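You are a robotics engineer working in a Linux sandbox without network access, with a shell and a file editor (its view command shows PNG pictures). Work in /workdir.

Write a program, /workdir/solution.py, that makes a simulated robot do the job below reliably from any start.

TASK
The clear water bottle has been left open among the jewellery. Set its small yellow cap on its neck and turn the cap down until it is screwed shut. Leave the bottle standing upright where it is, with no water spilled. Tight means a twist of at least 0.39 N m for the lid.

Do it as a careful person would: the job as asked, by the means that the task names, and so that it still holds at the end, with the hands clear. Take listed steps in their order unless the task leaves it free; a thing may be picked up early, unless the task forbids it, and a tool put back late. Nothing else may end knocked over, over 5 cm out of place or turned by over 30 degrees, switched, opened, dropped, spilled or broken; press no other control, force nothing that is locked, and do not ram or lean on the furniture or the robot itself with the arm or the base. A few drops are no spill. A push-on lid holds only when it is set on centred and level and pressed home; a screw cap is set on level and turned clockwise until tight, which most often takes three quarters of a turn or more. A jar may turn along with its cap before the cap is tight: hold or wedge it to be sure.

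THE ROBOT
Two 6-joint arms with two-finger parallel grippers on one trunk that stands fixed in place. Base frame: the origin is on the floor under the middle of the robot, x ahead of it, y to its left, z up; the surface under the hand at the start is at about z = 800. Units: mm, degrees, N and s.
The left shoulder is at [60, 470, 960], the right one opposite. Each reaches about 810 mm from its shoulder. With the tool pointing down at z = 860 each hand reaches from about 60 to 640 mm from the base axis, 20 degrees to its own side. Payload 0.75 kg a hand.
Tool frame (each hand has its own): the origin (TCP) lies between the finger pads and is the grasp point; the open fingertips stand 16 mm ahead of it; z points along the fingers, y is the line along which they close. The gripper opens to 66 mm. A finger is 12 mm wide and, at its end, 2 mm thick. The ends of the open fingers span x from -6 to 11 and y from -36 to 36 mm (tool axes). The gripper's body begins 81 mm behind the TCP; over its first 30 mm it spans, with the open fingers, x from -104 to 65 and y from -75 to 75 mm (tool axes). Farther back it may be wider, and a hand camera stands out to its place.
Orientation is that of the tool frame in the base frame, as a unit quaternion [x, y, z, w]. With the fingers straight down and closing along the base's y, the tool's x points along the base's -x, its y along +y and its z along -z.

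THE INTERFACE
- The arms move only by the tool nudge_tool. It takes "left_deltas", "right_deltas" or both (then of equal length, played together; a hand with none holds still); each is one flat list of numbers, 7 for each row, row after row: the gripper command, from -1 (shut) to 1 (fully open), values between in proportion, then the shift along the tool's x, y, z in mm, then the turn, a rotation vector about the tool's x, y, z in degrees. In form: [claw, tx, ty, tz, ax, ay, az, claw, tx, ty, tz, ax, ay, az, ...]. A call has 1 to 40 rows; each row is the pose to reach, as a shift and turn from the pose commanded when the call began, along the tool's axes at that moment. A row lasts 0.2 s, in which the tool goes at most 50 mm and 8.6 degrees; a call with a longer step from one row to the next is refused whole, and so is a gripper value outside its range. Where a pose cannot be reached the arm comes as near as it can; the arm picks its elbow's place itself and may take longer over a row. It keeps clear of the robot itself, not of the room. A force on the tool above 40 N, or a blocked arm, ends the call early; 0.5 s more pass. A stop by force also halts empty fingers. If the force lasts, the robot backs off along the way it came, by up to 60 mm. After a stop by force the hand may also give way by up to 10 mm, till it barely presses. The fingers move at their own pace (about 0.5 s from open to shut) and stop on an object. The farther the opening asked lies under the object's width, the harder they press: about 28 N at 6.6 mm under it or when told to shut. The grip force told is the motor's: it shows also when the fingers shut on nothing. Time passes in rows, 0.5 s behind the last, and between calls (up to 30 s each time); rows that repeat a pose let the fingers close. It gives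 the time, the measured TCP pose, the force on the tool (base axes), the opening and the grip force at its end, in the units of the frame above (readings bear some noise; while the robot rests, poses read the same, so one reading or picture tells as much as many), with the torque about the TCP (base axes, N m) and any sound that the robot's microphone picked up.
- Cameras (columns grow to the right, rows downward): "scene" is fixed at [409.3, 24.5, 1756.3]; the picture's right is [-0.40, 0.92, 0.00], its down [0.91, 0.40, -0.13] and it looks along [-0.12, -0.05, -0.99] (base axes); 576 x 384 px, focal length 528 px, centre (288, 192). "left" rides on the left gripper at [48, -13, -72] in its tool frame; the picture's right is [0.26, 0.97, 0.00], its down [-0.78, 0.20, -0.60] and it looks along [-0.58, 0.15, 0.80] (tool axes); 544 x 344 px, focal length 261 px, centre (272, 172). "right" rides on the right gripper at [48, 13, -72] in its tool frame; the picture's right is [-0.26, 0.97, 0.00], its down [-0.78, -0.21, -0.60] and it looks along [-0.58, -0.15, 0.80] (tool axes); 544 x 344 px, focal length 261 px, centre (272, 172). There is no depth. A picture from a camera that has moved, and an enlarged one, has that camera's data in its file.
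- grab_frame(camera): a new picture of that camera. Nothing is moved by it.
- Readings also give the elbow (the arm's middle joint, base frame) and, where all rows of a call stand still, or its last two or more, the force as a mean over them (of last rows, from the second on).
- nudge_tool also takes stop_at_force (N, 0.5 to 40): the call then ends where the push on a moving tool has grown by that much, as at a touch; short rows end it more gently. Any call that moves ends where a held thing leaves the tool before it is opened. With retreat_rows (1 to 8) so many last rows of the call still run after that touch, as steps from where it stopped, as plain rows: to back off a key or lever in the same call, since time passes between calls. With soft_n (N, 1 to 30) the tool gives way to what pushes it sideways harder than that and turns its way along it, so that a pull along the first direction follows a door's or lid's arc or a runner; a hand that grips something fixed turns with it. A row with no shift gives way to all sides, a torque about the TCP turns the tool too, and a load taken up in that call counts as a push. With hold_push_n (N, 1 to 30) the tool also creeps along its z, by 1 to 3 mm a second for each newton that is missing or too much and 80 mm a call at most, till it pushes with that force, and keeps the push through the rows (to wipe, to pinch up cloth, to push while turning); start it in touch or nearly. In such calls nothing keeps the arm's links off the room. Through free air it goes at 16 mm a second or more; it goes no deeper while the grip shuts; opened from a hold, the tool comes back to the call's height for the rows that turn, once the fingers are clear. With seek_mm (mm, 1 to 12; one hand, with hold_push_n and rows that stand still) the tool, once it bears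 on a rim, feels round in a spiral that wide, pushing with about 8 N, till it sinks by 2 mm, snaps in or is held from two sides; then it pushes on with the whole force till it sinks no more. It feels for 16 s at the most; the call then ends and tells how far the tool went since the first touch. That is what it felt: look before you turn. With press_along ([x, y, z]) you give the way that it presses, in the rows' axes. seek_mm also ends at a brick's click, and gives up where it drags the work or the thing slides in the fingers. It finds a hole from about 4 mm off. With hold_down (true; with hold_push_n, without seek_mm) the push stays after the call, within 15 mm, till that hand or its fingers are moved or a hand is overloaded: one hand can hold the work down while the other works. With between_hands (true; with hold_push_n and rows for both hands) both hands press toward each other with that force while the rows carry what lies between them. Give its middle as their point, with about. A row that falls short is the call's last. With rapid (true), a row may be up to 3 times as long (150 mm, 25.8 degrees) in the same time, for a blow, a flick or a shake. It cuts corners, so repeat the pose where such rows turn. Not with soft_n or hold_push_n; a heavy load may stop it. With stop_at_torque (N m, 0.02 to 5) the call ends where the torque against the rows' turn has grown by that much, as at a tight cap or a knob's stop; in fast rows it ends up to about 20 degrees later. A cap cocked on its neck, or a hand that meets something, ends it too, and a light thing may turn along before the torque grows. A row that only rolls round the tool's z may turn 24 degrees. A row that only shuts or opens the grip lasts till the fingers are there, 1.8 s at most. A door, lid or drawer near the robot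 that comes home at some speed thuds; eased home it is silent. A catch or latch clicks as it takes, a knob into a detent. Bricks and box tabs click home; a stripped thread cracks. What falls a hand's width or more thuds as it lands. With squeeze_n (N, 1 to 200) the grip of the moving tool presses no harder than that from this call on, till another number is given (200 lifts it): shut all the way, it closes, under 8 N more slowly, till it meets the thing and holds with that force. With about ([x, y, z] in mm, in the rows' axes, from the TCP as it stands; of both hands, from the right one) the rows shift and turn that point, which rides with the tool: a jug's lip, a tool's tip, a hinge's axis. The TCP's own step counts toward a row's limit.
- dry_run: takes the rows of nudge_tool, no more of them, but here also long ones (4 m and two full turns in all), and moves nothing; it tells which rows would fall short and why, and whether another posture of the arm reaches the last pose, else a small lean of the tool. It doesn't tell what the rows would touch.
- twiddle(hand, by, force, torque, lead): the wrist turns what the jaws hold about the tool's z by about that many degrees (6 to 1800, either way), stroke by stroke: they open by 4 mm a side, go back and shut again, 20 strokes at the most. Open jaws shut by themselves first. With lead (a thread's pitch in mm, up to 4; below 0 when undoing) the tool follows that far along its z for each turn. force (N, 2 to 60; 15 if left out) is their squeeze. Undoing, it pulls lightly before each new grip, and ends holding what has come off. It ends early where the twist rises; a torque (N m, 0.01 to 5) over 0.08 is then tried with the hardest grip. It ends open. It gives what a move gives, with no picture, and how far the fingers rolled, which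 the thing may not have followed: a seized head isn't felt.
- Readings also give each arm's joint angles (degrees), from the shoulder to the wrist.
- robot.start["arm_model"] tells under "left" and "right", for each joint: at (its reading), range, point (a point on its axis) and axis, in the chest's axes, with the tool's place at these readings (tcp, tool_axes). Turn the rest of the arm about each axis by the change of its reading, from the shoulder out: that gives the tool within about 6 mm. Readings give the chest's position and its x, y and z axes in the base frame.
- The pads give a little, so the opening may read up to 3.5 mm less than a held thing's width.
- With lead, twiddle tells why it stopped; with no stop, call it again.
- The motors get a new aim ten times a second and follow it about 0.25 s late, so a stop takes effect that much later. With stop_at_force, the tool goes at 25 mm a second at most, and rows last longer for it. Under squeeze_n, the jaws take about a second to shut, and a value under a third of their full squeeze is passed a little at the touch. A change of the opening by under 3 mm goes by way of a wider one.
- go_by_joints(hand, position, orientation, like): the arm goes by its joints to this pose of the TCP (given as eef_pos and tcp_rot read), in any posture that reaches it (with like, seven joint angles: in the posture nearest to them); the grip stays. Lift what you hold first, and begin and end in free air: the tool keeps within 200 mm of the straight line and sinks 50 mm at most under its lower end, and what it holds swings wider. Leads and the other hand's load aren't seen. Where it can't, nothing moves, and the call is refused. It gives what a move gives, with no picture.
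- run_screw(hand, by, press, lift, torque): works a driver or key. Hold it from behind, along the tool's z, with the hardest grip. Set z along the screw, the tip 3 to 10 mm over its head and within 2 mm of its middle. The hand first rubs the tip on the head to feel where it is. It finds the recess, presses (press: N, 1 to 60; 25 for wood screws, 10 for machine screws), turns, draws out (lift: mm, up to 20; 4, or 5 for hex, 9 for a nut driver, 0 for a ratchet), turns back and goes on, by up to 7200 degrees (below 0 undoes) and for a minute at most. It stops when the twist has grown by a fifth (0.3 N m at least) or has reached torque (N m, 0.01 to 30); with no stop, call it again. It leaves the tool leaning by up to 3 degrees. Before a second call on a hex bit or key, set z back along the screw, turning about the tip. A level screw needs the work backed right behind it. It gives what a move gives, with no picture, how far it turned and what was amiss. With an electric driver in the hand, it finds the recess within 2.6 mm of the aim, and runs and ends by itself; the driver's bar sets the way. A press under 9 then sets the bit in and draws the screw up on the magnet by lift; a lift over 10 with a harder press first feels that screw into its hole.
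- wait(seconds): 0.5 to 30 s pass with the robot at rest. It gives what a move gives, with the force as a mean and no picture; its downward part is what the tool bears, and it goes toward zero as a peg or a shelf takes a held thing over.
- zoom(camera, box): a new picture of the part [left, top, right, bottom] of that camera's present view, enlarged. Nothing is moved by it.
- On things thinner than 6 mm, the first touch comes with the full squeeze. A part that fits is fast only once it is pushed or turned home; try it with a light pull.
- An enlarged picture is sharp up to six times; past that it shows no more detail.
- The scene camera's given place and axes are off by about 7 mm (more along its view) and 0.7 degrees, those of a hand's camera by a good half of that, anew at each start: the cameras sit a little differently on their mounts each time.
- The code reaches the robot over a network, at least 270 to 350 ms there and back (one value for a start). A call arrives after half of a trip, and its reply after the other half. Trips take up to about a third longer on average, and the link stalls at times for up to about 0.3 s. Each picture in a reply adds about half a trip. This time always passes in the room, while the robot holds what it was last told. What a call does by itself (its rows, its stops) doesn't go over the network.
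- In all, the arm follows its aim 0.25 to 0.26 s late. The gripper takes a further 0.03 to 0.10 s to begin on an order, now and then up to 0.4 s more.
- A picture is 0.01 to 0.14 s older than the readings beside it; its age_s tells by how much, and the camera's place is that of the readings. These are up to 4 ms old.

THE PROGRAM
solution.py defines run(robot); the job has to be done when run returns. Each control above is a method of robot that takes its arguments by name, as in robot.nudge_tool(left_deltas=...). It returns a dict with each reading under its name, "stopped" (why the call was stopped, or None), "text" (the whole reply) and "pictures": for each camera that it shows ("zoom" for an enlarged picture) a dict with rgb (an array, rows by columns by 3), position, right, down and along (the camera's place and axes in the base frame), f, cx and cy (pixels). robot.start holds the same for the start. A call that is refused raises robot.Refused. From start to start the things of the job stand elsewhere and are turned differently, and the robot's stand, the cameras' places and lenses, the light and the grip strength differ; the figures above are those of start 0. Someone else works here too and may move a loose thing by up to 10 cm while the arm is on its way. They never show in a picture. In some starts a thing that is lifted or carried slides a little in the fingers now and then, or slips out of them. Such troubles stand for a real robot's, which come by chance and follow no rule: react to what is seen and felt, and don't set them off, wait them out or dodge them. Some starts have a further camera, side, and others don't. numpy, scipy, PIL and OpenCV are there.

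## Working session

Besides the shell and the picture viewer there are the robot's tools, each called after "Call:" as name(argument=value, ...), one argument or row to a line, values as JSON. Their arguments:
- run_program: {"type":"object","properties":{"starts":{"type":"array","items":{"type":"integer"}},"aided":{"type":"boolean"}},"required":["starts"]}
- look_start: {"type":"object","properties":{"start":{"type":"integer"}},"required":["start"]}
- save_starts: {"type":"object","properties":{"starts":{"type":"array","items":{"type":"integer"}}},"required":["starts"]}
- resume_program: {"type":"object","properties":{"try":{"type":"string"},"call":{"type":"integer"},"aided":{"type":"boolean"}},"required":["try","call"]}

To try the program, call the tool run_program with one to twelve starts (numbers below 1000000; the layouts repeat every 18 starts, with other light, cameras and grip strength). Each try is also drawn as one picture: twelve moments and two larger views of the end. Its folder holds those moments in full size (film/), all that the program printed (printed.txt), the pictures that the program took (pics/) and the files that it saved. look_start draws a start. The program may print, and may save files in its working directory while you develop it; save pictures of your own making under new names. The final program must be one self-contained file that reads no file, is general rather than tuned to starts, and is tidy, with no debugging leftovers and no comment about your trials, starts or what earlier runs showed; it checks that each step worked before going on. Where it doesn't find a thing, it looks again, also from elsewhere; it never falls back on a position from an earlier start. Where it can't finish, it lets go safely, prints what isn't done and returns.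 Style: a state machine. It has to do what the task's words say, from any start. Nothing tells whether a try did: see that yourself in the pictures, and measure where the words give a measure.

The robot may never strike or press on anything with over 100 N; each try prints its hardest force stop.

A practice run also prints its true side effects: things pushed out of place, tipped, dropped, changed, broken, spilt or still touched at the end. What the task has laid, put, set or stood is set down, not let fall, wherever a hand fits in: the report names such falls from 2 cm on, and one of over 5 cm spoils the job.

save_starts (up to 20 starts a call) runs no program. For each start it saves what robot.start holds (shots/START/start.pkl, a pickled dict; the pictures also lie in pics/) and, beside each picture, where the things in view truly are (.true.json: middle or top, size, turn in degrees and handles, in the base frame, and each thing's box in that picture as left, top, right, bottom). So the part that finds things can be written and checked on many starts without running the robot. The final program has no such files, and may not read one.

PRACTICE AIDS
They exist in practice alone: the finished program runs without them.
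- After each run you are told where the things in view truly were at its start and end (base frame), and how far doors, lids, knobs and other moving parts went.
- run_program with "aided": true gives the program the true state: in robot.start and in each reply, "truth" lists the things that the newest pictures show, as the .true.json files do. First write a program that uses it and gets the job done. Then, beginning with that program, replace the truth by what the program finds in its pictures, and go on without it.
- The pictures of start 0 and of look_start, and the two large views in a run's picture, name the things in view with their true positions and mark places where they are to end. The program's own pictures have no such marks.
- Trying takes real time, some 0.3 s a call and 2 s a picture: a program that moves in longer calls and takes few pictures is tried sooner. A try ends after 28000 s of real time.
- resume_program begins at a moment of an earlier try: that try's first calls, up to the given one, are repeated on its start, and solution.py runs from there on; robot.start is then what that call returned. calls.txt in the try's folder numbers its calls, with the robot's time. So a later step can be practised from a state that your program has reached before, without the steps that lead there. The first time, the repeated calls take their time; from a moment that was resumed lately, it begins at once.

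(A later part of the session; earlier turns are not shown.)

Call:
run_program(
  starts=[0,1,2,5,6,7,9,11,12,13,14,28],
  aided=true,
)

```text
start 0: the program ran to its end; ended at 162 s after 110 calls; force stops 0; side effects: none; picture: runs/013_start0/film.png
truly, at the start (base frame, mm): water bottle middle [478.0, 25.0, 907.0], turned 34.0 degrees; lid middle [370.0, -30.0, 806.0], turned -90.0 degrees; rose gold butterfly bracelet middle [599.0, -132.0, 854.0], turned -88.0 degrees; rose gold butterfly bracelet chain middle [596.0, -93.0, 844.0]; rose gold marquise ring middle [529.0, -310.0, 820.0], turned -88.0 degrees
truly, at the end (base frame, mm): water bottle middle [475.0, 28.0, 907.0], turned 29.0 degrees; lid middle [473.0, 28.0, 1011.0], turned 19.0 degrees; rose gold marquise ring middle [529.0, -310.0, 820.0], turned -88.0 degrees; gold bar ring middle [510.0, -373.0, 820.0], turned -91.0 degrees; pearl sprig ring middle [552.0, -309.0, 820.0], turned -88.0 degrees; rose gold bar ring middle [531.0, -374.0, 820.0], turned -91.0 degrees; rose gold butterfly bracelet chain middle [599.0, -170.0, 844.0]; silver knot ring middle [581.0, -241.0, 820.0], turned -92.0 degrees; rose gold butterfly bracelet middle [599.0, -132.0, 854.0], turned -88.0 degrees; shell ring tray middle [564.0, -309.0, 811.0], turned -88.0 degrees; rose gold wreath ring middle [552.0, -373.0, 819.0], turned -91.0 degrees; wreath ring tray middle [545.0, -375.0, 811.0], turned -91.0 degrees; dull gold band middle [535.0, 355.0, 805.0], turned -80.0 degrees; green ring dish middle [550.0, 340.0, 809.0], turned -90.0 degrees; rose gold blossom ring middle [602.0, -242.0, 819.0], turned -91.0 degrees; rose gold butterfly bracelet chain middle [596.0, -93.0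, 844.0]
Done: the cap is screwed home, turned 276 degrees to 0.62 N m.

start 1: the program ran to its end; ended at 164 s after 111 calls; force stops 0; side effects: none; picture: runs/013_start1/film.png
truly, at the start (base frame, mm): water bottle middle [410.0, 25.0, 906.0], turned -61.0 degrees; lid middle [370.0, -80.0, 806.0], turned -90.0 degrees; cleaning drawer middle [403.0, 90.0, 699.0], slid to 0.0 (shut 0.0, open 280.0)
truly, at the end (base frame, mm): water bottle middle [408.0, 25.0, 906.0], turned -62.0 degrees; lid middle [408.0, 25.0, 1010.0], turned -6.0 degrees; rose gold marquise ring middle [530.0, -359.0, 820.0], turned -88.0 degrees; rose gold knot ring middle [559.0, -291.0, 820.0], turned -91.0 degrees; rose gold butterfly bracelet middle [599.0, -182.0, 854.0], turned -88.0 degrees; dull gold band middle [535.0, 305.0, 805.0], turned -80.0 degrees; rose gold butterfly bracelet chain middle [599.0, -220.0, 844.0]; green ring dish middle [550.0, 290.0, 809.0], turned -90.0 degrees; rose gold butterfly bracelet chain middle [596.0, -143.0, 844.0]; pearl sprig ring middle [552.0, -358.0, 820.0], turned -88.0 degrees; dull silver twist ring middle [562.0, 272.0, 805.0], turned -30.0 degrees; silver knot ring middle [581.0, -290.0, 820.0], turned -92.0 degrees; gold bar ring middle [510.0, -423.0, 820.0], turned -91.0 degrees; rose gold spiral ring middle [573.0, -358.0, 819.0], turned -88.0 degrees; rose gold bar ring middle [531.0, -423.0, 820.0], turned -91.0 degrees; shell ring tray middle [564.0, -359.0, 811.0], turned -88.0 degrees
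truly, parts that move: cleaning drawer slides from 0 (shut) to 280 (open) mm: 0 at the start, 0 to 0 on the way, 0 at the end; cleaner start key slides from 0 (shut) to 2 (open) mm: -0 at the start, -0 to -0 on the way, -0 at the end
Done: the cap is screwed home, turned 272 degrees to 0.56 N m.

start 2: the program ran to its end; ended at 126 s after 74 calls; force stops 0; side effects: none; picture: runs/013_start2/film.png
truly, at the start (base frame, mm): water bottle middle [528.0, 60.0, 906.0], turned -178.0 degrees; lid middle [370.0, -130.0, 806.0], turned -90.0 degrees
truly, at the end (base frame, mm): water bottle middle [528.0, 60.0, 906.0], turned -178.0 degrees; scale tare key middle [498.0, 364.0, 819.0], slid to -0.0 (shut 0.0, open 2.0); lid middle [536.0, 173.0, 814.0], turned 7.0 degrees; dull gold band middle [535.0, 255.0, 805.0], turned -80.0 degrees; green ring dish middle [550.0, 240.0, 809.0], turned -90.0 degrees; rose gold butterfly bracelet chain middle [599.0, -270.0, 844.0]; rose gold knot ring middle [559.0, -341.0, 820.0], turned -91.0 degrees; dull silver twist ring middle [562.0, 222.0, 805.0], turned -30.0 degrees; rose gold marquise ring middle [529.0, -410.0, 820.0], turned -88.0 degrees; pearl sprig ring middle [552.0, -409.0, 820.0], turned -88.0 degrees; bracelet display block middle [618.0, -232.0, 827.0], turned -90.0 degrees; jewellery scale middle [545.0, 400.0, 811.0], turned -90.0 degrees
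truly, parts that move: scale tare key slides from 0 (shut) to 2 (open) mm: -0 at the start, -0 to -0 on the way, -0 at the end; cleaner start key slides from 0 (shut) to 2 (open) mm: -0 at the start, -0 to -0 on the way, -0 at the end; cleaner lid turns from 0 (shut) to 105 (open) degrees: -0 at the start, -0 to -0 on the way, -0 at the end
Not done: the cap is not on the bottle; something went wrong.

start 5: the program ran to its end; ended at 113 s after 70 calls; force stops 0; side effects: none; picture: runs/013_start5/film.png
truly, at the start (base frame, mm): water bottle middle [618.0, 89.0, 906.0], turned 115.0 degrees; lid middle [370.0, -80.0, 806.0], turned -90.0 degrees; rose gold butterfly bracelet chain middle [596.0, -143.0, 844.0]
truly, at the end (base frame, mm): water bottle middle [625.0, 85.0, 906.0], turned 116.0 degrees; rose gold butterfly bracelet chain middle [599.0, -220.0, 844.0]; rose gold butterfly bracelet chain middle [596.0, -143.0, 844.0]; knot ring tray middle [594.0, -292.0, 811.0], turned -91.0 degrees; shell ring tray middle [564.0, -359.0, 811.0], turned -88.0 degrees; bracelet display block middle [618.0, -182.0, 827.0], turned -90.0 degrees; silver butterfly bracelet chain middle [636.0, -219.0, 846.0]; silver butterfly bracelet chain middle [634.0, -144.0, 846.0]; gold pearl ring middle [623.0, -292.0, 820.0], turned -91.0 degrees; wreath ring tray middle [545.0, -425.0, 811.0], turned -91.0 degrees; dull gold band middle [535.0, 305.0, 805.0], turned -80.0 degrees; green ring dish middle [550.0, 290.0, 809.0], turned -90.0 degrees; dull silver twist ring middle [562.0, 272.0, 805.0], turned -30.0 degrees; satin table runner middle [708.0, -355.0, 800.0], its own corners [[482.0, 35.0, 801.0], [482.0, -745.0, 801.0], [935.0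, -745.0, 801.0], [935.0, 35.0, 801.0]], 100% lying open; lid middle [581.0, 151.0, 806.0], turned -92.0 degrees
truly, parts that move: cleaner start key slides from 0 (shut) to 2 (open) mm: -0 at the start, -0 to -0 on the way, -0 at the end; cleaner lid turns from 0 (shut) to 105 (open) degrees: -0 at the start, -0 to -0 on the way, -0 at the end
Not done: the cap is not on the bottle; something went wrong.

start 6: the program ran to its end; ended at 179 s after 132 calls; force stops 0; side effects: none; picture: runs/013_start6/film.png
truly, at the start (base frame, mm): water bottle middle [474.0, 163.0, 906.0], turned 154.0 degrees; lid middle [420.0, -80.0, 806.0], turned -90.0 degrees
truly, at the end (base frame, mm): water bottle middle [471.0, 165.0, 906.0], turned 151.0 degrees; lid middle [471.0, 165.0, 1010.0], turned 63.0 degrees; rose gold marquise ring middle [579.0, -360.0, 820.0], turned -88.0 degrees; dull gold band middle [585.0, 305.0, 805.0], turned -80.0 degrees; scale tare key middle [548.0, 414.0, 819.0], slid to -0.0 (shut 0.0, open 2.0)
truly, parts that move: scale tare key slides from 0 (shut) to 2 (open) mm: -0 at the start, -0 to -0 on the way, -0 at the end; cleaning drawer slides from 0 (shut) to 280 (open) mm: 0 at the start, 0 to 0 on the way, 0 at the end; cleaner start key slides from 0 (shut) to 2 (open) mm: -0 at the start, -0 to -0 on the way, -0 at the end; cleaner lid turns from 0 (shut) to 105 (open) degrees: -0 at the start, -0 to -0 on the way, -0 at the end
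Done: the cap is screwed home, turned 280 degrees to 0.57 N m.

start 7: the program ran to its end; ended at 104 s after 73 calls; force stops 1, the hardest at 40 N; side effects: water bottle/cap is still touched; picture: runs/013_start7/film.png
truly, at the start (base frame, mm): water bottle middle [473.0, -14.0, 907.0], turned 131.0 degrees; lid middle [370.0, -30.0, 806.0], turned -90.0 degrees; rose gold butterfly bracelet middle [599.0, -132.0, 854.0], turned -88.0 degrees; rose gold marquise ring middle [530.0, -309.0, 820.0], turned -88.0 degrees
truly, at the end (base frame, mm): water bottle middle [473.0, -14.0, 907.0], turned 131.0 degrees; lid middle [313.0, -74.0, 1081.0], turned -95.0 degrees; rose gold butterfly bracelet middle [599.0, -132.0, 854.0], turned -88.0 degrees; rose gold butterfly bracelet chain middle [596.0, -93.0, 844.0]; rose gold butterfly bracelet chain middle [599.0, -170.0, 844.0]; silver butterfly bracelet chain middle [634.0, -94.0, 846.0]; silver butterfly bracelet middle [636.0, -131.0, 854.0], turned -88.0 degrees; bracelet display block middle [618.0, -132.0, 827.0], turned -90.0 degrees; silver butterfly bracelet chain middle [636.0, -169.0, 846.0]; rose gold marquise ring middle [530.0, -309.0, 820.0], turned -88.0 degrees; dull gold band middle [535.0, 355.0, 805.0], turned -80.0 degrees; green ring dish middle [550.0, 340.0, 809.0], turned -90.0 degrees; knot ring tray middle [595.0, -242.0, 811.0], turned -91.0 degrees; dull silver twist ring middle [562.0, 322.0, 805.0], turned -30.0 degrees; shell ring tray middle [564.0, -309.0, 811.0], turned -88.0 degrees
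While letting go: stopped in row 5 (right hand): the force on the tool passed its limit at 40 N (the readings are from after the stop); the commanded pose is now the measured one
Not done: the cap is not on the bottle; the neck is not to be seen.

start 9: the program ran to its end; ended at 108 s after 67 calls; force stops 1, the hardest at 40 N; side effects: none; picture: runs/013_start9/film.png
truly, at the start (base frame, mm): water bottle middle [478.0, -3.0, 907.0], turned -115.0 degrees; lid middle [370.0, -80.0, 806.0], turned -90.0 degrees; rose gold butterfly bracelet middle [599.0, -182.0, 854.0], turned -88.0 degrees; rose gold butterfly bracelet chain middle [596.0, -143.0, 844.0]; rose gold marquise ring middle [530.0, -359.0, 820.0], turned -88.0 degrees; silver knot ring middle [581.0, -290.0, 820.0], turned -92.0 degrees; pearl sprig ring middle [552.0, -359.0, 820.0], turned -88.0 degrees; silver butterfly bracelet middle [636.0, -181.0, 854.0], turned -88.0 degrees; gold bar ring middle [510.0, -423.0, 820.0], turned -91.0 degrees; bracelet display block middle [618.0, -182.0, 827.0], turned -90.0 degrees; silver butterfly bracelet chain middle [636.0, -219.0, 846.0]; silver butterfly bracelet chain middle [634.0, -144.0, 846.0]; cleaning drawer middle [403.0, 90.0, 699.0], slid to 0.0 (shut 0.0, open 280.0); rose gold spiral ring middle [573.0, -358.0, 819.0], turned -88.0 degrees; rose gold blossom ring middle [602.0, -292.0, 819.0], turned -91.0 degrees; knot ring tray middle [595.0, -292.0, 811.0], turned -91.0 degrees
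truly, at the end (base frame, mm): water bottle middle [478.0, -3.0, 907.0], turned -115.0 degrees; lid middle [355.0, -102.0, 806.0], turned -89.0 degrees; rose gold marquise ring middle [530.0, -359.0, 820.0], turned -88.0 degrees; rose gold knot ring middle [559.0, -291.0, 820.0], turned -91.0 degrees; dull gold band middle [535.0, 305.0, 805.0], turned -80.0 degrees; rose gold butterfly bracelet middle [599.0, -182.0, 854.0], turned -88.0 degrees; rose gold butterfly bracelet chain middle [599.0, -220.0, 844.0]; green ring dish middle [550.0, 290.0, 809.0], turned -90.0 degrees; pearl sprig ring middle [552.0, -359.0, 820.0], turned -88.0 degrees; dull silver twist ring middle [562.0, 272.0, 805.0], turned -30.0 degrees; gold bar ring middle [510.0, -423.0, 820.0], turned -91.0 degrees; rose gold butterfly bracelet chain middle [596.0, -143.0, 844.0]; silver knot ring middle [581.0, -290.0, 820.0], turned -92.0 degrees; rose gold bar ring middle [531.0, -424.0, 820.0], turned -91.0 degrees; rose gold spiral ring middle [573.0, -358.0, 819.0], turned -88.0 degrees; shell ring tray middle [564.0, -359.0, 811.0], turned -88.0 degrees
truly, parts that move: cleaning drawer slides from 0 (shut) to 280 (open) mm: 0 at the start, 0 to 0 on the way, 0 at the end
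While letting go: stopped in row 1 (left hand): the force on the tool passed its limit at 40 N (the readings are from after the stop); the commanded pose is now the measured one
Not done: the cap is not on the bottle; the neck is not to be seen.

start 11: the program ran to its end; ended at 178 s after 130 calls; force stops 0; side effects: none; picture: runs/013_start11/film.png
truly, at the start (base frame, mm): water bottle middle [495.0, 173.0, 906.0], turned 92.0 degrees; lid middle [370.0, -80.0, 806.0], turned -90.0 degrees; green ring dish middle [550.0, 290.0, 809.0], turned -90.0 degrees
truly, at the end (base frame, mm): water bottle middle [488.0, 175.0, 906.0], turned 77.0 degrees; lid middle [488.0, 175.0, 1010.0], turned 47.0 degrees; rose gold marquise ring middle [529.0, -360.0, 820.0], turned -88.0 degrees; rose gold butterfly bracelet chain middle [599.0, -220.0, 844.0]; dull gold band middle [535.0, 305.0, 805.0], turned -80.0 degrees; pearl sprig ring middle [552.0, -359.0, 820.0], turned -88.0 degrees; green ring dish middle [550.0, 290.0, 809.0], turned -90.0 degrees; dull silver twist ring middle [562.0, 272.0, 805.0], turned -30.0 degrees; rose gold spiral ring middle [572.0, -358.0, 819.0], turned -88.0 degrees; rose gold bar ring middle [531.0, -424.0, 820.0], turned -91.0 degrees; shell ring tray middle [564.0, -359.0, 811.0], turned -88.0 degrees; knot ring tray middle [594.0, -292.0, 811.0], turned -91.0 degrees; rose gold wreath ring middle [552.0, -422.0, 819.0], turned -91.0 degrees; bracelet display block middle [618.0, -182.0, 827.0], turned -90.0 degrees; white shell ring middle [593.0, -359.0, 819.0], turned -88.0 degrees; wreath ring tray middle [545.0, -425.0, 811.0], turned -91.0 degrees
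truly, parts that move: cleaner start key slides from 0 (shut) to 2 (open) mm: -0 at the start, -0 to -0 on the way, -0 at the end; cleaner lid turns from 0 (shut) to 105 (open) degrees: -0 at the start, -0 to -0 on the way, -0 at the end
Done: the cap is screwed home, turned 291 degrees to 0.55 N m.

start 12: the program ran to its end; ended at 96 s after 59 calls; force stops 0; side effects: none; picture: runs/013_start12/film.png
truly, at the start (base frame, mm): water bottle middle [455.0, -49.0, 906.0], turned 171.0 degrees; lid middle [370.0, -80.0, 806.0], turned -90.0 degrees; rose gold marquise ring middle [529.0, -360.0, 820.0], turned -88.0 degrees
truly, at the end (base frame, mm): water bottle middle [456.0, -49.0, 906.0], turned 171.0 degrees; lid middle [366.0, -99.0, 806.0], turned -91.0 degrees; dull gold band middle [535.0, 305.0, 805.0], turned -80.0 degrees; rose gold marquise ring middle [529.0, -360.0, 820.0], turned -88.0 degrees; scale tare key middle [498.0, 414.0, 819.0], slid to -0.0 (shut 0.0, open 2.0); rose gold knot ring middle [559.0, -291.0, 820.0], turned -91.0 degrees; green ring dish middle [550.0, 290.0, 809.0], turned -90.0 degrees; dull silver twist ring middle [562.0, 272.0, 805.0], turned -30.0 degrees; pearl sprig ring middle [552.0, -359.0, 820.0], turned -88.0 degrees; gold bar ring middle [510.0, -423.0, 820.0], turned -91.0 degrees; silver knot ring middle [581.0, -291.0, 820.0], turned -92.0 degrees; rose gold spiral ring middle [572.0, -358.0, 819.0], turned -88.0 degrees; rose gold bar ring middle [531.0, -424.0, 820.0], turned -91.0 degrees; shell ring tray middle [564.0, -359.0, 811.0], turned -88.0 degrees; knot ring tray middle [594.0, -292.0, 811.0], turned -91.0 degrees; bracelet display block middle [618.0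, -182.0, 827.0], turned -90.0 degrees
truly, parts that move: scale tare key slides from 0 (shut) to 2 (open) mm: -0 at the start, -0 to -0 on the way, -0 at the end; cleaner start key slides from 0 (shut) to 2 (open) mm: -0 at the start, -0 to -0 on the way, -0 at the end
Not done: the cap is not on the bottle; the neck is not to be seen.

start 13: the program ran to its end; ended at 186 s after 125 calls; force stops 0; side effects: none; picture: runs/013_start13/film.png
truly, at the start (base frame, mm): water bottle middle [581.0, 111.0, 906.0], turned 51.0 degrees; lid middle [420.0, -80.0, 806.0], turned -90.0 degrees; dull gold band middle [585.0, 305.0, 805.0], turned -80.0 degrees; green ring dish middle [600.0, 290.0, 809.0], turned -90.0 degrees
truly, at the end (base frame, mm): water bottle middle [576.0, 111.0, 906.0], turned 53.0 degrees; lid middle [576.0, 111.0, 1010.0], turned 54.0 degrees; dull gold band middle [585.0, 305.0, 805.0], turned -80.0 degrees; scale tare key middle [548.0, 414.0, 819.0], slid to -0.0 (shut 0.0, open 2.0)
truly, parts that move: scale tare key slides from 0 (shut) to 2 (open) mm: -0 at the start, -0 to -0 on the way, -0 at the end; cleaner start key slides from 0 (shut) to 2 (open) mm: -0 at the start, -0 to -0 on the way, -0 at the end; cleaner lid turns from 0 (shut) to 105 (open) degrees: -0 at the start, -0 to -0 on the way, -0 at the end
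Not done: the cap is on the neck but not known to be tight; something went wrong.

start 14: the program ran to its end; ended at 99 s after 63 calls; force stops 0; side effects: none; picture: runs/013_start14/film.png
truly, at the start (base frame, mm): water bottle middle [513.0, 181.0, 906.0], turned 2.0 degrees; lid middle [370.0, -80.0, 806.0], turned -90.0 degrees; green ring dish middle [550.0, 290.0, 809.0], turned -90.0 degrees; rose gold butterfly bracelet chain middle [596.0, -143.0, 844.0]
truly, at the end (base frame, mm): water bottle middle [516.0, 181.0, 906.0], turned 3.0 degrees; lid middle [420.0, 318.0, 806.0], turned -94.0 degrees; rose gold marquise ring middle [529.0, -360.0, 820.0], turned -88.0 degrees; dull gold band middle [535.0, 305.0, 805.0], turned -80.0 degrees; rose gold butterfly bracelet chain middle [599.0, -220.0, 844.0]; green ring dish middle [550.0, 290.0, 809.0], turned -90.0 degrees; pearl sprig ring middle [552.0, -359.0, 820.0], turned -88.0 degrees; dull silver twist ring middle [562.0, 272.0, 805.0], turned -30.0 degrees; silver knot ring middle [581.0, -291.0, 820.0], turned -92.0 degrees; gold bar ring middle [510.0, -423.0, 820.0], turned -91.0 degrees; rose gold spiral ring middle [572.0, -358.0, 819.0], turned -88.0 degrees; rose gold bar ring middle [531.0, -424.0, 820.0], turned -91.0 degrees; shell ring tray middle [564.0, -359.0, 811.0], turned -88.0 degrees; knot ring tray middle [594.0, -292.0, 811.0], turned -91.0 degrees; bracelet display block middle [618.0, -182.0, 827.0], turned -90.0 degrees; rose gold wreath ring middle [552.0, -422.0, 819.0], turned -91.0 degrees
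truly, parts that move: cleaner start key slides from 0 (shut) to 2 (open) mm: -0 at the start, -0 to -0 on the way, -0 at the end; cleaner lid turns from 0 (shut) to 105 (open) degrees: -0 at the start, -0 to -0 on the way, -0 at the end
Not done: the cap is on the neck but not known to be tight; something went wrong.

start 28: the program ran to its end; ended at 211 s after 148 calls; force stops 0; side effects: none; picture: runs/013_start28/film.png
truly, at the start (base frame, mm): water bottle middle [437.0, 47.0, 906.0], turned 58.0 degrees; lid middle [370.0, -30.0, 806.0], turned -90.0 degrees
truly, at the end (base frame, mm): water bottle middle [431.0, 43.0, 906.0], turned 59.0 degrees; lid middle [431.0, 43.0, 1010.0], turned -5.0 degrees; rose gold marquise ring middle [529.0, -310.0, 820.0], turned -88.0 degrees; gold bar ring middle [510.0, -373.0, 820.0], turned -91.0 degrees; pearl sprig ring middle [552.0, -309.0, 820.0], turned -88.0 degrees; dull gold band middle [535.0, 355.0, 805.0], turned -80.0 degrees; rose gold butterfly bracelet middle [599.0, -132.0, 854.0], turned -88.0 degrees; rose gold butterfly bracelet chain middle [599.0, -170.0, 844.0]; rose gold bar ring middle [531.0, -374.0, 820.0], turned -91.0 degrees; green ring dish middle [550.0, 340.0, 809.0], turned -90.0 degrees; dull silver twist ring middle [562.0, 322.0, 805.0], turned -30.0 degrees; rose gold spiral ring middle [572.0, -308.0, 819.0], turned -88.0 degrees; shell ring tray middle [564.0, -309.0, 811.0], turned -88.0 degrees; rose gold wreath ring middle [552.0, -372.0, 819.0], turned -91.0 degrees; rose gold butterfly bracelet chain middle [596.0, -93.0, 844.0]; wreath ring tray middle [545.0, -375.0, 811.0], turned -91.0 degrees
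Done: the cap is screwed home, turned 261 degrees to 0.56 N m.
```

```bash
cd /workdir && cat > lg.sh <<'E'
#!/bin/bash
# lg.sh RUN FROM_PATTERN NLINES
sed -n "/$2/,\$p" runs/$1/log.txt | head -n $3 | sed -E 's/\[ +/[/g; s/ +\]/]/g; s/ +/ /g; s/ Mt [-0-9.]+//' | cut -c1-${4:-260}
E
chmod +x lg.sh; for s in 7 9 12; do echo == $s; ./lg.sh 013_start$s "STATE lift_cap" 36; done
```

```text
== 7
STATE lift_cap 50.9 turned 0 twist 0.00 heads -74 98 7 drift [0. 0. 0.]
#47 53.2 r [350.6 -61.5 865.3] e [42.6 90.2 -4.5] h54 F [8 9 -9] Mz 0.02 0.01 g 30.4 32.7 q [54 19 118 158 1 -157] w[473 -14 907]y131t1 l[351 -59 850]y-91t2 right hand out of reach, approached as far as the arm can: row 7 (row 7: the arm can't take that pose f
#48 54.3 r [350.4 -62.5 867.2] e [42.4 89.2 -217.8] h54 F [6 6 -7] Mz -0.01 0.05 g 30.4 33.5 q [54 19 118 155 1 -154] w[473 -14 907]y131t1 l[351 -60 852]y-91t2 right hand out of reach, approached as far as the arm can: row 1 (row 1: the arm can't take that pos
#49 55.4 r [350.4 -62.4 867.4] e [-61.3 34.6 -217.6] h54 F [4 3 -5] Mz -0.01 0.02 g 30.4 32.9 q [54 18 118 154 1 -153] w[473 -14 907]y131t1 l[351 -60 853]y-91t2 right hand out of reach, approached as far as the arm can: row 1 (row 1: the arm can't take that po
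STATE hold_bottle 55.4 turned 0 twist 0.00 heads -74 98 7 drift [0. 0. 0.]
#50 57.1 l [366. 123.5 1108.9] e [-1.4 5.6 3.9] h-49 F [-11 14 -10] Mz 0.05 -0.03 g 66.0 0.1 q [48 7 74 0 79 0] w[473 -14 907]y131t1 l[352 -60 853]y-91t2
#51 60.4 l [393.3 87.3 1028.6] e [-0.4 -0.5 8.6] h-49 F [4 -2 7] Mz -0.09 -0.06 g 66.0 0.0 q [49 9 129 0 -48 0] w[473 -14 907]y131t1 l[352 -60 854]y-91t2
#52 62.2 l [449.8 81.9 1003.1] e [-3. 0.7 3.6] h-73 F [-14 6 4] Mz 0.22 -0.06 g 66.0 0.0 q [30 23 111 -53 -59 35] w[473 -14 907]y131t1 l[352 -60 854]y-91t2
 p24 left ring [470.2 -26.9 991.5] d [-9. -16.8 -8.] tilt [-0.5 -1.2] 0.94 0.84 tool [12.1 -11.2 110.1]
#54 65.8 l [458.7 12.7 984.6] e [-1.9 2.6 2.7] h-74 F [-13 11 4] Mz -0.27 -0.09 g 66.0 0.1 q [38 32 100 -48 -53 34] w[473 -14 907]y131t1 l[352 -59 855]y-91t2
 p25 left ring [467.7 -16.7 989.9] d [-2.5 10.2 -1.6] tilt [0.1 -1.6] 0.75 0.72 tool [-5.3 0.6 30.8]
#56 68.2 l [467.4 -17.9 984.6] e [-1.2 1. 4.] h-74 F [-13 13 4] Mz -0.25 -0.14 g 66.0 0.1 q [40 36 92 -47 -49 35] w[473 -14 907]y131t1 l[352 -59 855]y-91t2
 p26 left ring [468.1 -18.2 990.8] d [0.4 -1.5 0.9] tilt [0. -1.8] 0.70 0.75 tool [-6.2 0.6 0.6]
#58 70.6 l [468.2 -19. 959.8] e [-1.4 -1.9 7.3] h-74 F [-2 1 6] Mz 0.12 -0.14 g 66.0 0.0 q [40 39 92 -45 -51 32] w[473 -14 907]y131t1 l[352 -59 855]y-91t2
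#59 71.7 l [468. -18.3 955.5] e [-0.6 -2.4 8.8] h-74 F [2 -3 6] Mz 0.17 -0.10 g 66.0 0.1 q [40 39 92 -45 -52 31] w[473 -14 907]y131t1 l[352 -59 855]y-91t2
#60 73.6 l [468.3 -17.8 955.4] e [-0.3 -1.9 8.7] h-74 F [0 0 4] Mz -0.14 -0.08 g 46.8 32.0 q [40 39 92 -45 -52 31] w[473 -14 907]y131t1 l[352 -59 856]y-91t2
STATE survey_neck 73.6 turned 0 twist 0.00 heads -74 98 7 drift [0. 0. 0.]
#61 77.7 r [332.4 13.7 864.1] e [-59.1 34.2 -204.4] h8 F [-3 -15 1] Mz 0.32 -0.11 g 30.4 32.6 q [74 36 86 124 -50 -79] w[473 -14 907]y131t1 l[338 12 852]y-137t0
 OUT OF VIEW
STATE let_go_safely 77.7 turned 0 twist 0.00 heads -74 98 7 drift [0. 0. 0.]
#62 78.8 r [331.7 11.7 865.2] e [-59.8 32.2 -219.8] h8 F [-1 -4 -6] Mz 0.31 -0.08 g 30.4 33.1 q [74 36 86 126 -51 -82] w[473 -14 907]y131t1 l[337 9 853]y-137t2
#63 81.3 r [246.3 -194.8 925.4] e [-54. 34.9 -214.6] h47 F [6 11 -3] Mz 0.05 -0.13 g 30.4 32.9 q [58 -10 131 175 -39 -165] w[473 -14 907]y131t1 l[244 -198 909]y-95t26
#64 83.2 l [468.6 -17.7 955.4] e [-0. -1.8 8.7] h-74 F [0 0 -1] Mz -0.05 0.05 g 65.6 0.0 q [40 39 92 -45 -52 31] w[473 -14 907]y131t1 l[243 -199 909]y-95t26
#65 84.9 l [467.9 -17.8 960.2] e [-0.8 -1.9 -20.9] h-74 F [8 -6 -10] Mz -0.08 0.05 g 65.6 0.1 q [40 38 92 -47 -50 33] w[473 -14 907]y131t1 l[243 -200 909]y-95t26
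#66 87.0 l [448.9 56.4 967.4] e [2.2 -4.6 -13.7] h-74 F [14 -11 -9] Mz 0.28 0.07 g 65.6 0.0 q [34 30 108 -49 -59 30] w[473 -14 907]y131t1 l[243 -200 909]y-95t26
#67 88.9 l [396.8 85.2 1012.1] e [3.1 -2.6 -7.9] h-49 F [10 -11 -9] Mz -0.01 0.03 g 65.6 0.0 q [49 11 128 -1 -49 1] w[473 -14 907]y131t1 l[243 -200 909]y-95t26
#68 92.1 l [364.9 120.1 1105.9] e [-2.5 2.2 0.9] h-49 F [-11 15 -11] Mz -0.01 0.06 g 65.6 0.0 q [49 7 74 0 78 0] w[473 -14 907]y131t1 l[243 -201 909]y-95t26
#69 93.8 l [303.5 226.2 1134.9] e [3.2 -3.3 -5.1] h-45 F [10 -11 9] Mz 0.03 0.03 g 65.6 0.1 q [45 -15 94 0 81 0] w[473 -14 907]y131t1 l[243 -201 909]y-95t26
#70 96.8 r [319.1 5.7 880.1] e [-60.5 33.3 -204.9] h55 F [-4 -10 6] Mz -0.26 0.05 g 30.4 33.5 q [63 23 108 133 -6 -127] w[473 -14 907]y131t1 l[321 8 865]y-90t1
#71 98.8 r [321.9 12.6 818.8] e [-57.7 40.2 -31.2] h54 F [0 2 -2] Mz -0.03 0.00 g 30.4 32.7 q [63 32 108 40 -8 -32] w[473 -14 907]y131t1 l[325 18 807]y-91t2 stops so far: 1, the hardest at 40 N stopped in row 5 (right hand): the force on the tool passed its li
#72 102.0 r [324.8 10.5 1070.8] e [2.9 -2.1 -14.2] h54 F [0 1 -8] Mz 0.01 0.05 g 30.4 33.1 q [63 10 86 173 -39 -167] w[473 -14 907]y131t1 l[325 15 1054]y-91t2 stops so far: 1, the hardest at 40 N
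#73 103.7 r [313.2 -76.1 1097.8] e [12.9 153.6 -42.2] h50 F [7 11 2] Mz 0.03 0.07 g 30.4 32.2 q [59 -2 92 176 -54 -169] w[473 -14 907]y131t1 l[313 -74 1081]y-95t11 right hand out of reach, approached as far as the arm can: row 4 (row 4: joint 4 at its end (1 i
END 103.7 mount [-0.4 -2.8 3.5] [-6.2 3.2 1.4] cpu 5
== 9
STATE lift_cap 36.7 turned 0 twist 0.00 heads 74 -6 -98 drift [0. 0. 0.]
#27 39.0 l [350.4 -39.7 852.4] e [0.9 0.9 -16.4] h-24 F [7 -20 -8] Mz -0.30 0.00 g 30.5 32.2 q [69 37 85 -48 35 81] w[478 -3 907]y-115t1 l[337 -62 846]y-90t1
#28 41.6 l [349.9 -41.7 1065.1] e [0.4 -1.1 -19.9] h-24 F [0 0 -10] Mz -0.13 0.02 g 30.5 33.2 q [69 26 61 -29 64 52] w[478 -3 907]y-115t1 l[345 -55 1062]y-86t2
#29 43.6 l [408.9 84.4 1075.1] e [0.4 -3.8 -9.9] h-53 F [13 -15 5] Mz -0.07 -0.04 g 30.5 33.5 q [46 5 92 7 40 -10] w[478 -3 907]y-115t1 l[406 74 1065]y-114t7
STATE hold_bottle 43.6 turned 0 twist 0.00 heads 74 -6 -98 drift [0. 0. 0.]
#30 45.2 r [361.2 -131.4 1106.2] e [-1.9 -5. 1.2] h48 F [-10 -13 -9] Mz -0.01 -0.02 g 66.1 0.1 q [48 6 76 0 78 0] w[478 -3 907]y-115t1 l[406 74 1065]y-115t7
#31 48.4 r [391.4 -96.2 1026.9] e [1.8 0.3 6.9] h48 F [3 3 6] Mz -0.03 -0.01 g 66.1 0.2 q [49 8 130 0 -48 0] w[478 -3 907]y-115t1 l[406 75 1065]y-115t7
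#32 50.2 r [445.8 -90.2 1002.1] e [-2.9 -0.1 2.6] h73 F [-13 -7 3] Mz -0.25 0.00 g 66.1 0.0 q [30 22 113 -53 -59 34] w[478 -3 907]y-115t1 l[406 75 1065]y-115t7
 p14 right ring [437.4 15.9 990.4] d [-38.2 14.9 -9.1] tilt [-3.2 1.5] 0.87 0.79 tool [12. 38.7 99.1]
#34 53.8 r [427.3 -22.9 983.2] e [-0.6 -1.8 2.4] h73 F [-12 -11 4] Mz 0.19 0.01 g 66.1 0.1 q [40 28 108 -43 -54 26] w[478 -3 907]y-115t1 l[406 75 1065]y-114t7
 p15 right ring [441.4 18. 995.3] d [4. 2.1 5.] tilt [-4.5 -0.3] 0.71 0.74 tool [-12.1 -2.1 43.2]
#36 56.1 r [441. 17.2 986.8] e [-1.8 -2.2 1.3] h74 F [-12 -12 3] Mz 0.22 -0.01 g 66.1 0.0 q [42 32 98 -43 -50 28] w[478 -3 907]y-115t1 l[406 76 1066]y-114t7
 p16 right ring [443.9 15.2 993.1] d [2.5 -2.8 -2.2] tilt [-6.2 1.5] 0.57 0.72 tool [-6.1 -3.7 -1.1]
#38 57.7 r [444.6 16.6 985.7] e [-1.8 0.7 0.3] h74 F [-14 -10 4] Mz -0.27 0.01 g 66.1 0.1 q [42 33 98 -44 -50 26] w[478 -3 907]y-115t1 l[406 76 1066]y-114t7
 p17 right ring [444.3 14.9 992.4] d [0.5 -0.3 -0.7] tilt [-6. 2.2] 0.57 0.75 tool [-6.7 -0.9 -1.7]
#40 60.1 r [449.3 13. 959.3] e [-0.1 1.8 6.4] h73 F [0 1 5] Mz -0.14 -0.03 g 66.1 0.0 q [41 36 98 -42 -52 23] w[478 -3 907]y-115t1 l[406 76 1066]y-114t7
#41 61.1 r [447.7 14.2 956.1] e [2.4 0.1 7.2] h74 F [-3 -3 4] Mz 0.11 0.02 g 66.1 0.0 q [41 36 98 -42 -52 23] w[478 -3 907]y-115t1 l[406 76 1067]y-114t7
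#42 62.5 r [446.5 15.1 955.3] e [1.2 1. 6.4] h74 F [-2 -2 6] Mz 0.04 0.03 g 47.9 33.0 q [42 37 98 -42 -52 22] w[479 -3 907]y-115t1 l[406 76 1067]y-114t7
STATE survey_neck 62.5 turned 0 twist 0.00 heads 74 -6 -98 drift [0. 0. 0.]
#43 65.0 l [485.7 84. 1072.2] e [-2.3 0.9 1.7] h-98 F [-25 13 -10] Mz 0.26 -0.06 g 30.5 33.0 q [29 32 52 43 80 -71] w[479 -3 907]y-115t1 l[483 76 1047]y-158t6
 p18 left ring [484.9 81.1 1054.7] d [9.3 80. 55.2] tilt [1.5 -2.4] 0.40 0.50 tool [10.3 -0.3 14.5]
#45 67.1 l [487.5 101.8 1104.1] e [-1. -2. -7.6] h-98 F [-18 7 -11] Mz 0.16 0.05 g 30.5 33.5 q [27 33 45 43 87 -68] w[479 -3 907]y-115t1 l[486 93 1079]y-158t6
 p19 left ring MISS [484.9 81.1 1054.7]
STATE let_go_safely 67.1 turned 0 twist 0.00 heads 74 -6 -98 drift [0. 0. 0.]
#47 70.5 l [305.3 226.8 1138.5] e [5. -2.8 -1.5] h-45 F [11 -9 9] Mz -0.05 0.01 g 30.5 32.6 q [44 -14 92 1 82 -1] w[479 -3 907]y-115t1 l[307 227 1129]y-107t27
#48 71.9 r [446.6 15.5 953.4] e [1.3 1.4 4.5] h74 F [1 1 3] Mz 0.10 -0.08 g 66.1 0.0 q [42 37 98 -42 -52 22] w[478 -3 907]y-115t1 l[307 228 1128]y-107t27
#49 73.3 r [445.5 15.6 958.2] e [-0.1 1.4 -20.] h74 F [5 4 -10] Mz 0.12 -0.03 g 66.1 0.0 q [42 36 98 -44 -50 24] w[478 -3 907]y-115t1 l[307 228 1128]y-107t27
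#50 75.4 r [425.2 -59.1 964.] e [1.5 3.7 -14.2] h74 F [12 11 -8] Mz -0.25 -0.04 g 66.1 0.0 q [35 27 114 -47 -59 22] w[478 -3 907]y-115t1 l[307 228 1128]y-107t27
#51 77.2 r [393.4 -94. 1012.3] e [3.8 2.5 -7.7] h49 F [11 10 -8] Mz 0.06 -0.04 g 66.1 0.1 q [48 10 130 -1 -49 0] w[478 -3 907]y-115t1 l[306 228 1128]y-107t27
#52 80.6 r [362. -128.9 1106.] e [-1.1 -2.5 1.] h49 F [-11 -13 -12] Mz 0.06 -0.05 g 66.1 0.1 q [48 6 76 0 78 0] w[478 -3 907]y-115t1 l[306 228 1128]y-107t27
#53 82.2 r [303.1 -225.3 1138.7] e [2.8 4.3 -1.3] h45 F [10 10 8] Mz -0.02 -0.05 g 66.1 0.1 q [45 -14 93 0 82 0] w[478 -3 907]y-115t1 l[306 228 1128]y-107t27
#54 85.7 l [367.1 -72.5 1087.6] e [-1. 3.4 2.6] h-25 F [-10 29 -12] Mz -0.18 0.07 g 30.5 32.8 q [70 35 43 -32 70 48] w[478 -3 907]y-115t1 l[362 -85 1086]y-85t5
#55 88.5 l [369.7 -76.7 859.5] e [1.6 -0.8 9.5] h-24 F [3 -6 5] Mz 0.27 0.06 g 30.5 32.6 q [70 44 72 -51 40 79] w[478 -3 907]y-115t1 l[356 -99 855]y-88t4
#56 89.9 l [369.3 -76.4 851.6] e [1.2 -0.5 7.6] h-24 F [-1 1 5] Mz 0.32 0.06 g 30.5 32.9 q [70 45 73 -52 40 80] w[478 -3 907]y-115t1 l[355 -99 846]y-89t4
#57 91.3 l [369.4 -76.1 844.2] e [1.3 -0.2 6.2] h-24 F [-2 6 6] Mz 0.28 0.05 g 30.5 32.3 q [70 46 73 -53 39 81] w[478 -3 907]y-115t1 l[355 -99 839]y-89t4
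#58 92.7 l [369.2 -77.2 839.3] e [1.1 -1.3 7.3] h-24 F [-1 3 5] Mz 0.29 0.07 g 30.5 33.2 q [70 46 73 -54 39 82] w[478 -3 907]y-115t1 l[355 -100 834]y-89t4
== 12
STATE lift_cap 22.4 turned 0 twist 0.00 heads -79 97 2 drift [0. 0. 0.]
#19 24.6 r [329.7 -92.1 864.2] e [2.4 0.8 -9.1] h32 F [8 13 -8] Mz 0.35 0.00 g 30.4 32.8 q [66 17 122 -86 27 107] w[455 -49 906]y171t0 l[334 -104 850]y-90t2
#20 27.4 r [327.8 -92.6 1069.3] e [0.5 0.3 -15.7] h32 F [1 0 -10] Mz 0.24 0.00 g 30.4 32.9 q [66 -2 102 -38 49 50] w[455 -49 906]y171t0 l[329 -97 1054]y-88t2
#21 29.1 r [375.3 -138.3 1076.9] e [1.2 3.2 -8.1] h49 F [9 10 1] Mz 0.00 -0.01 g 30.4 33.0 q [45 -7 106 4 38 -7] w[455 -49 906]y171t0 l[378 -139 1069]y-71t6
STATE hold_bottle 29.1 turned 0 twist 0.00 heads -79 97 2 drift [0. 0. 0.]
#22 30.9 l [342.6 86.9 1106.9] e [-0.7 4.7 1.9] h-54 F [-9 14 -11] Mz 0.02 -0.01 g 66.1 0.0 q [54 10 71 0 79 0] w[455 -49 906]y171t0 l[378 -140 1069]y-71t6
#23 34.4 l [366.8 49. 1028.3] e [-0.1 -0.9 8.3] h-54 F [0 -4 5] Mz 0.08 0.02 g 66.1 0.0 q [54 11 126 1 -47 0] w[455 -49 906]y171t0 l[378 -140 1069]y-71t6
#24 36.2 l [424.9 35.7 1002.2] e [-2.4 0.4 2.7] h-78 F [-12 7 3] Mz 0.30 0.01 g 66.1 0.1 q [36 25 107 -53 -57 36] w[455 -49 906]y171t0 l[378 -140 1070]y-71t6
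 p10 left ring [433.8 -61.8 1019.9] d [-11.9 -3.8 20.4] tilt [-5.3 4.3] 0.85 0.82 tool [-17.5 -11.2 97.3]
#26 39.5 l [426.8 -21.4 1013.5] e [-0.8 2.7 3.2] h-79 F [-12 12 2] Mz -0.18 0.00 g 66.1 0.1 q [42 30 97 -51 -50 36] w[455 -49 906]y171t0 l[378 -141 1070]y-71t6
 p11 left ring [435.2 -53.2 1014.] d [1.5 8.6 -5.9] tilt [-4.4 3.6] 0.79 0.73 tool [-0.4 2.1 32.8]
#28 41.8 l [435.9 -52.4 1008.3] e [-0.3 2.6 4.1] h-79 F [-12 14 2] Mz -0.13 0.00 g 66.1 0.1 q [44 34 89 -51 -47 38] w[455 -49 906]y171t0 l[378 -141 1070]y-71t6
 p12 left ring [434.9 -47.9 1007.8] d [-0.3 5.3 -6.2] tilt [-3.3 1.1] 0.69 0.74 tool [0.5 -0.1 -4.6]
#30 43.6 l [436. -48.3 998.8] e [-0.2 -1.8 8.] h-79 F [2 -3 5] Mz 0.21 0.02 g 66.1 0.0 q [44 35 90 -51 -48 36] w[455 -49 906]y171t0 l[378 -141 1070]y-71t6
 p13 left ring [434.4 -47.6 1007.8] d [-0.5 0.2 -0.] tilt [-3.5 1.] 0.70 0.76 tool [-9.1 -0.9 -0.9]
#32 45.8 l [436.5 -47.5 973.7] e [-0.2 -2.1 7.8] h-79 F [3 -4 5] Mz 0.20 0.02 g 66.1 0.1 q [44 38 90 -49 -50 33] w[455 -49 906]y171t0 l[378 -141 1071]y-71t6
#33 47.2 l [436.4 -47.2 973.5] e [-0.3 -1.8 7.6] h-79 F [0 -2 6] Mz 0.34 0.01 g 46.3 33.3 q [44 38 91 -48 -51 33] w[456 -49 907]y171t0 l[378 -141 1071]y-71t6
STATE survey_neck 47.2 turned 0 twist 0.00 heads -79 97 2 drift [0. 0. 0.]
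#34 49.7 r [360.2 -60.4 1070.3] e [-0.3 -2.1 1.2] h2 F [-5 -19 -7] Mz 0.32 0.23 g 30.4 32.7 q [68 15 80 -43 70 76] w[456 -49 907]y171t0 l[361 -65 1052]y-117t6
 p14 right ring [456.4 -43. 1013.7] d [10.7 14.9 14.2] tilt [-3.7 6.1] 0.75 0.46 tool [-28.5 13.3 108.5]
#36 51.9 r [428.5 -44.5 1069.7] e [-2.7 -3.1 0.4] h2 F [-11 -19 -5] Mz -0.37 0.22 g 30.4 32.5 q [62 25 65 -41 70 67] w[456 -49 907]y171t0 l[431 -49 1053]y-118t6
 p15 right ring [459.9 -47.2 1007.8] d [3.5 -4.2 -6.] tilt [-3.4 5.] 0.93 0.95 tool [21.7 -3.3 65.9]
#38 56.6 r [459.1 -73.2 1063.8] e [-1.4 -0.8 0.4] h96 F [-21 -12 -8] Mz -0.25 0.14 g 30.4 33.0 q [32 27 63 42 73 -71] w[456 -49 907]y171t0 l[463 -73 1064]y-24t4
 p16 right ring MISS [459.9 -47.2 1007.8]
STATE let_go_safely 56.6 turned 0 twist 0.00 heads -79 97 2 drift [0. 0. 0.]
#40 58.4 r [458.8 -72.9 1086.1] e [-1.7 -0.5 1.1] h97 F [-22 -12 -9] Mz -0.24 0.12 g 30.4 33.1 q [32 27 58 41 76 -68] w[456 -49 907]y171t0 l[462 -73 1086]y-23t4
#41 61.3 r [303.9 -227. 1136.2] e [3.5 2.8 -3.8] h45 F [12 10 8] Mz 0.02 0.10 g 30.6 33.2 q [45 -15 93 0 81 0] w[456 -49 907]y171t0 l[298 -226 1126]y-72t26
#42 62.7 l [436. -46.8 973.2] e [-0.7 -1.4 7.3] h-79 F [0 -1 4] Mz 0.15 0.05 g 66.1 0.0 q [44 38 91 -48 -51 33] w[456 -49 906]y171t0 l[296 -227 1125]y-72t26
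#43 64.3 l [436.4 -46.8 979.8] e [-0.8 0.1 -23.7] h-79 F [1 1 -9] Mz -0.33 0.03 g 66.1 0.2 q [44 37 90 -50 -49 35] w[456 -49 906]y171t0 l[296 -227 1125]y-72t26
#44 66.4 l [422.9 29. 990.9] e [0.9 -2.6 -12.6] h-79 F [12 -10 -8] Mz 0.33 0.03 g 66.1 0.1 q [37 28 107 -52 -58 32] w[456 -49 906]y171t0 l[296 -227 1125]y-72t26
#45 68.2 l [369. 47.1 1012.5] e [2.1 -2.8 -7.5] h-54 F [9 -11 -8] Mz -0.06 0.06 g 66.1 0.0 q [54 13 126 -1 -48 1] w[456 -49 906]y171t0 l[296 -227 1125]y-72t26
#46 71.6 l [342.3 85.3 1107.9] e [-1. 3.1 2.9] h-54 F [-10 15 -11] Mz 0.00 0.02 g 66.1 0.1 q [54 10 70 0 79 0] w[456 -49 906]y171t0 l[295 -227 1125]y-72t26
#47 73.5 l [302.6 226.5 1138.8] e [2. -2.9 -1.2] h-45 F [9 -9 7] Mz 0.03 0.03 g 66.1 0.1 q [45 -15 93 0 82 0] w[456 -49 906]y171t0 l[295 -227 1125]y-72t26
#48 75.8 r [356.3 -95.1 1090.] e [-1.2 -2.9 5.] h32 F [-2 -3 4] Mz -0.23 0.07 g 30.4 33.3 q [60 -2 98 -28 46 40] w[456 -49 906]y171t0 l[357 -98 1077]y-88t7
#49 78.6 r [360.9 -88.7 859.] e [3.4 3.5 9.] h31 F [1 2 4] Mz -0.31 0.04 g 30.4 33.2 q [60 19 119 -93 20 114] w[456 -49 906]y171t0 l[365 -99 845]y-91t6
#50 80.0 r [360.8 -88.1 852.5] e [3.3 4.1 8.5] h32 F [1 3 5] Mz -0.23 0.08 g 30.4 33.3 q [60 20 119 -96 20 117] w[456 -49 906]y171t0 l[365 -99 839]y-90t6
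```

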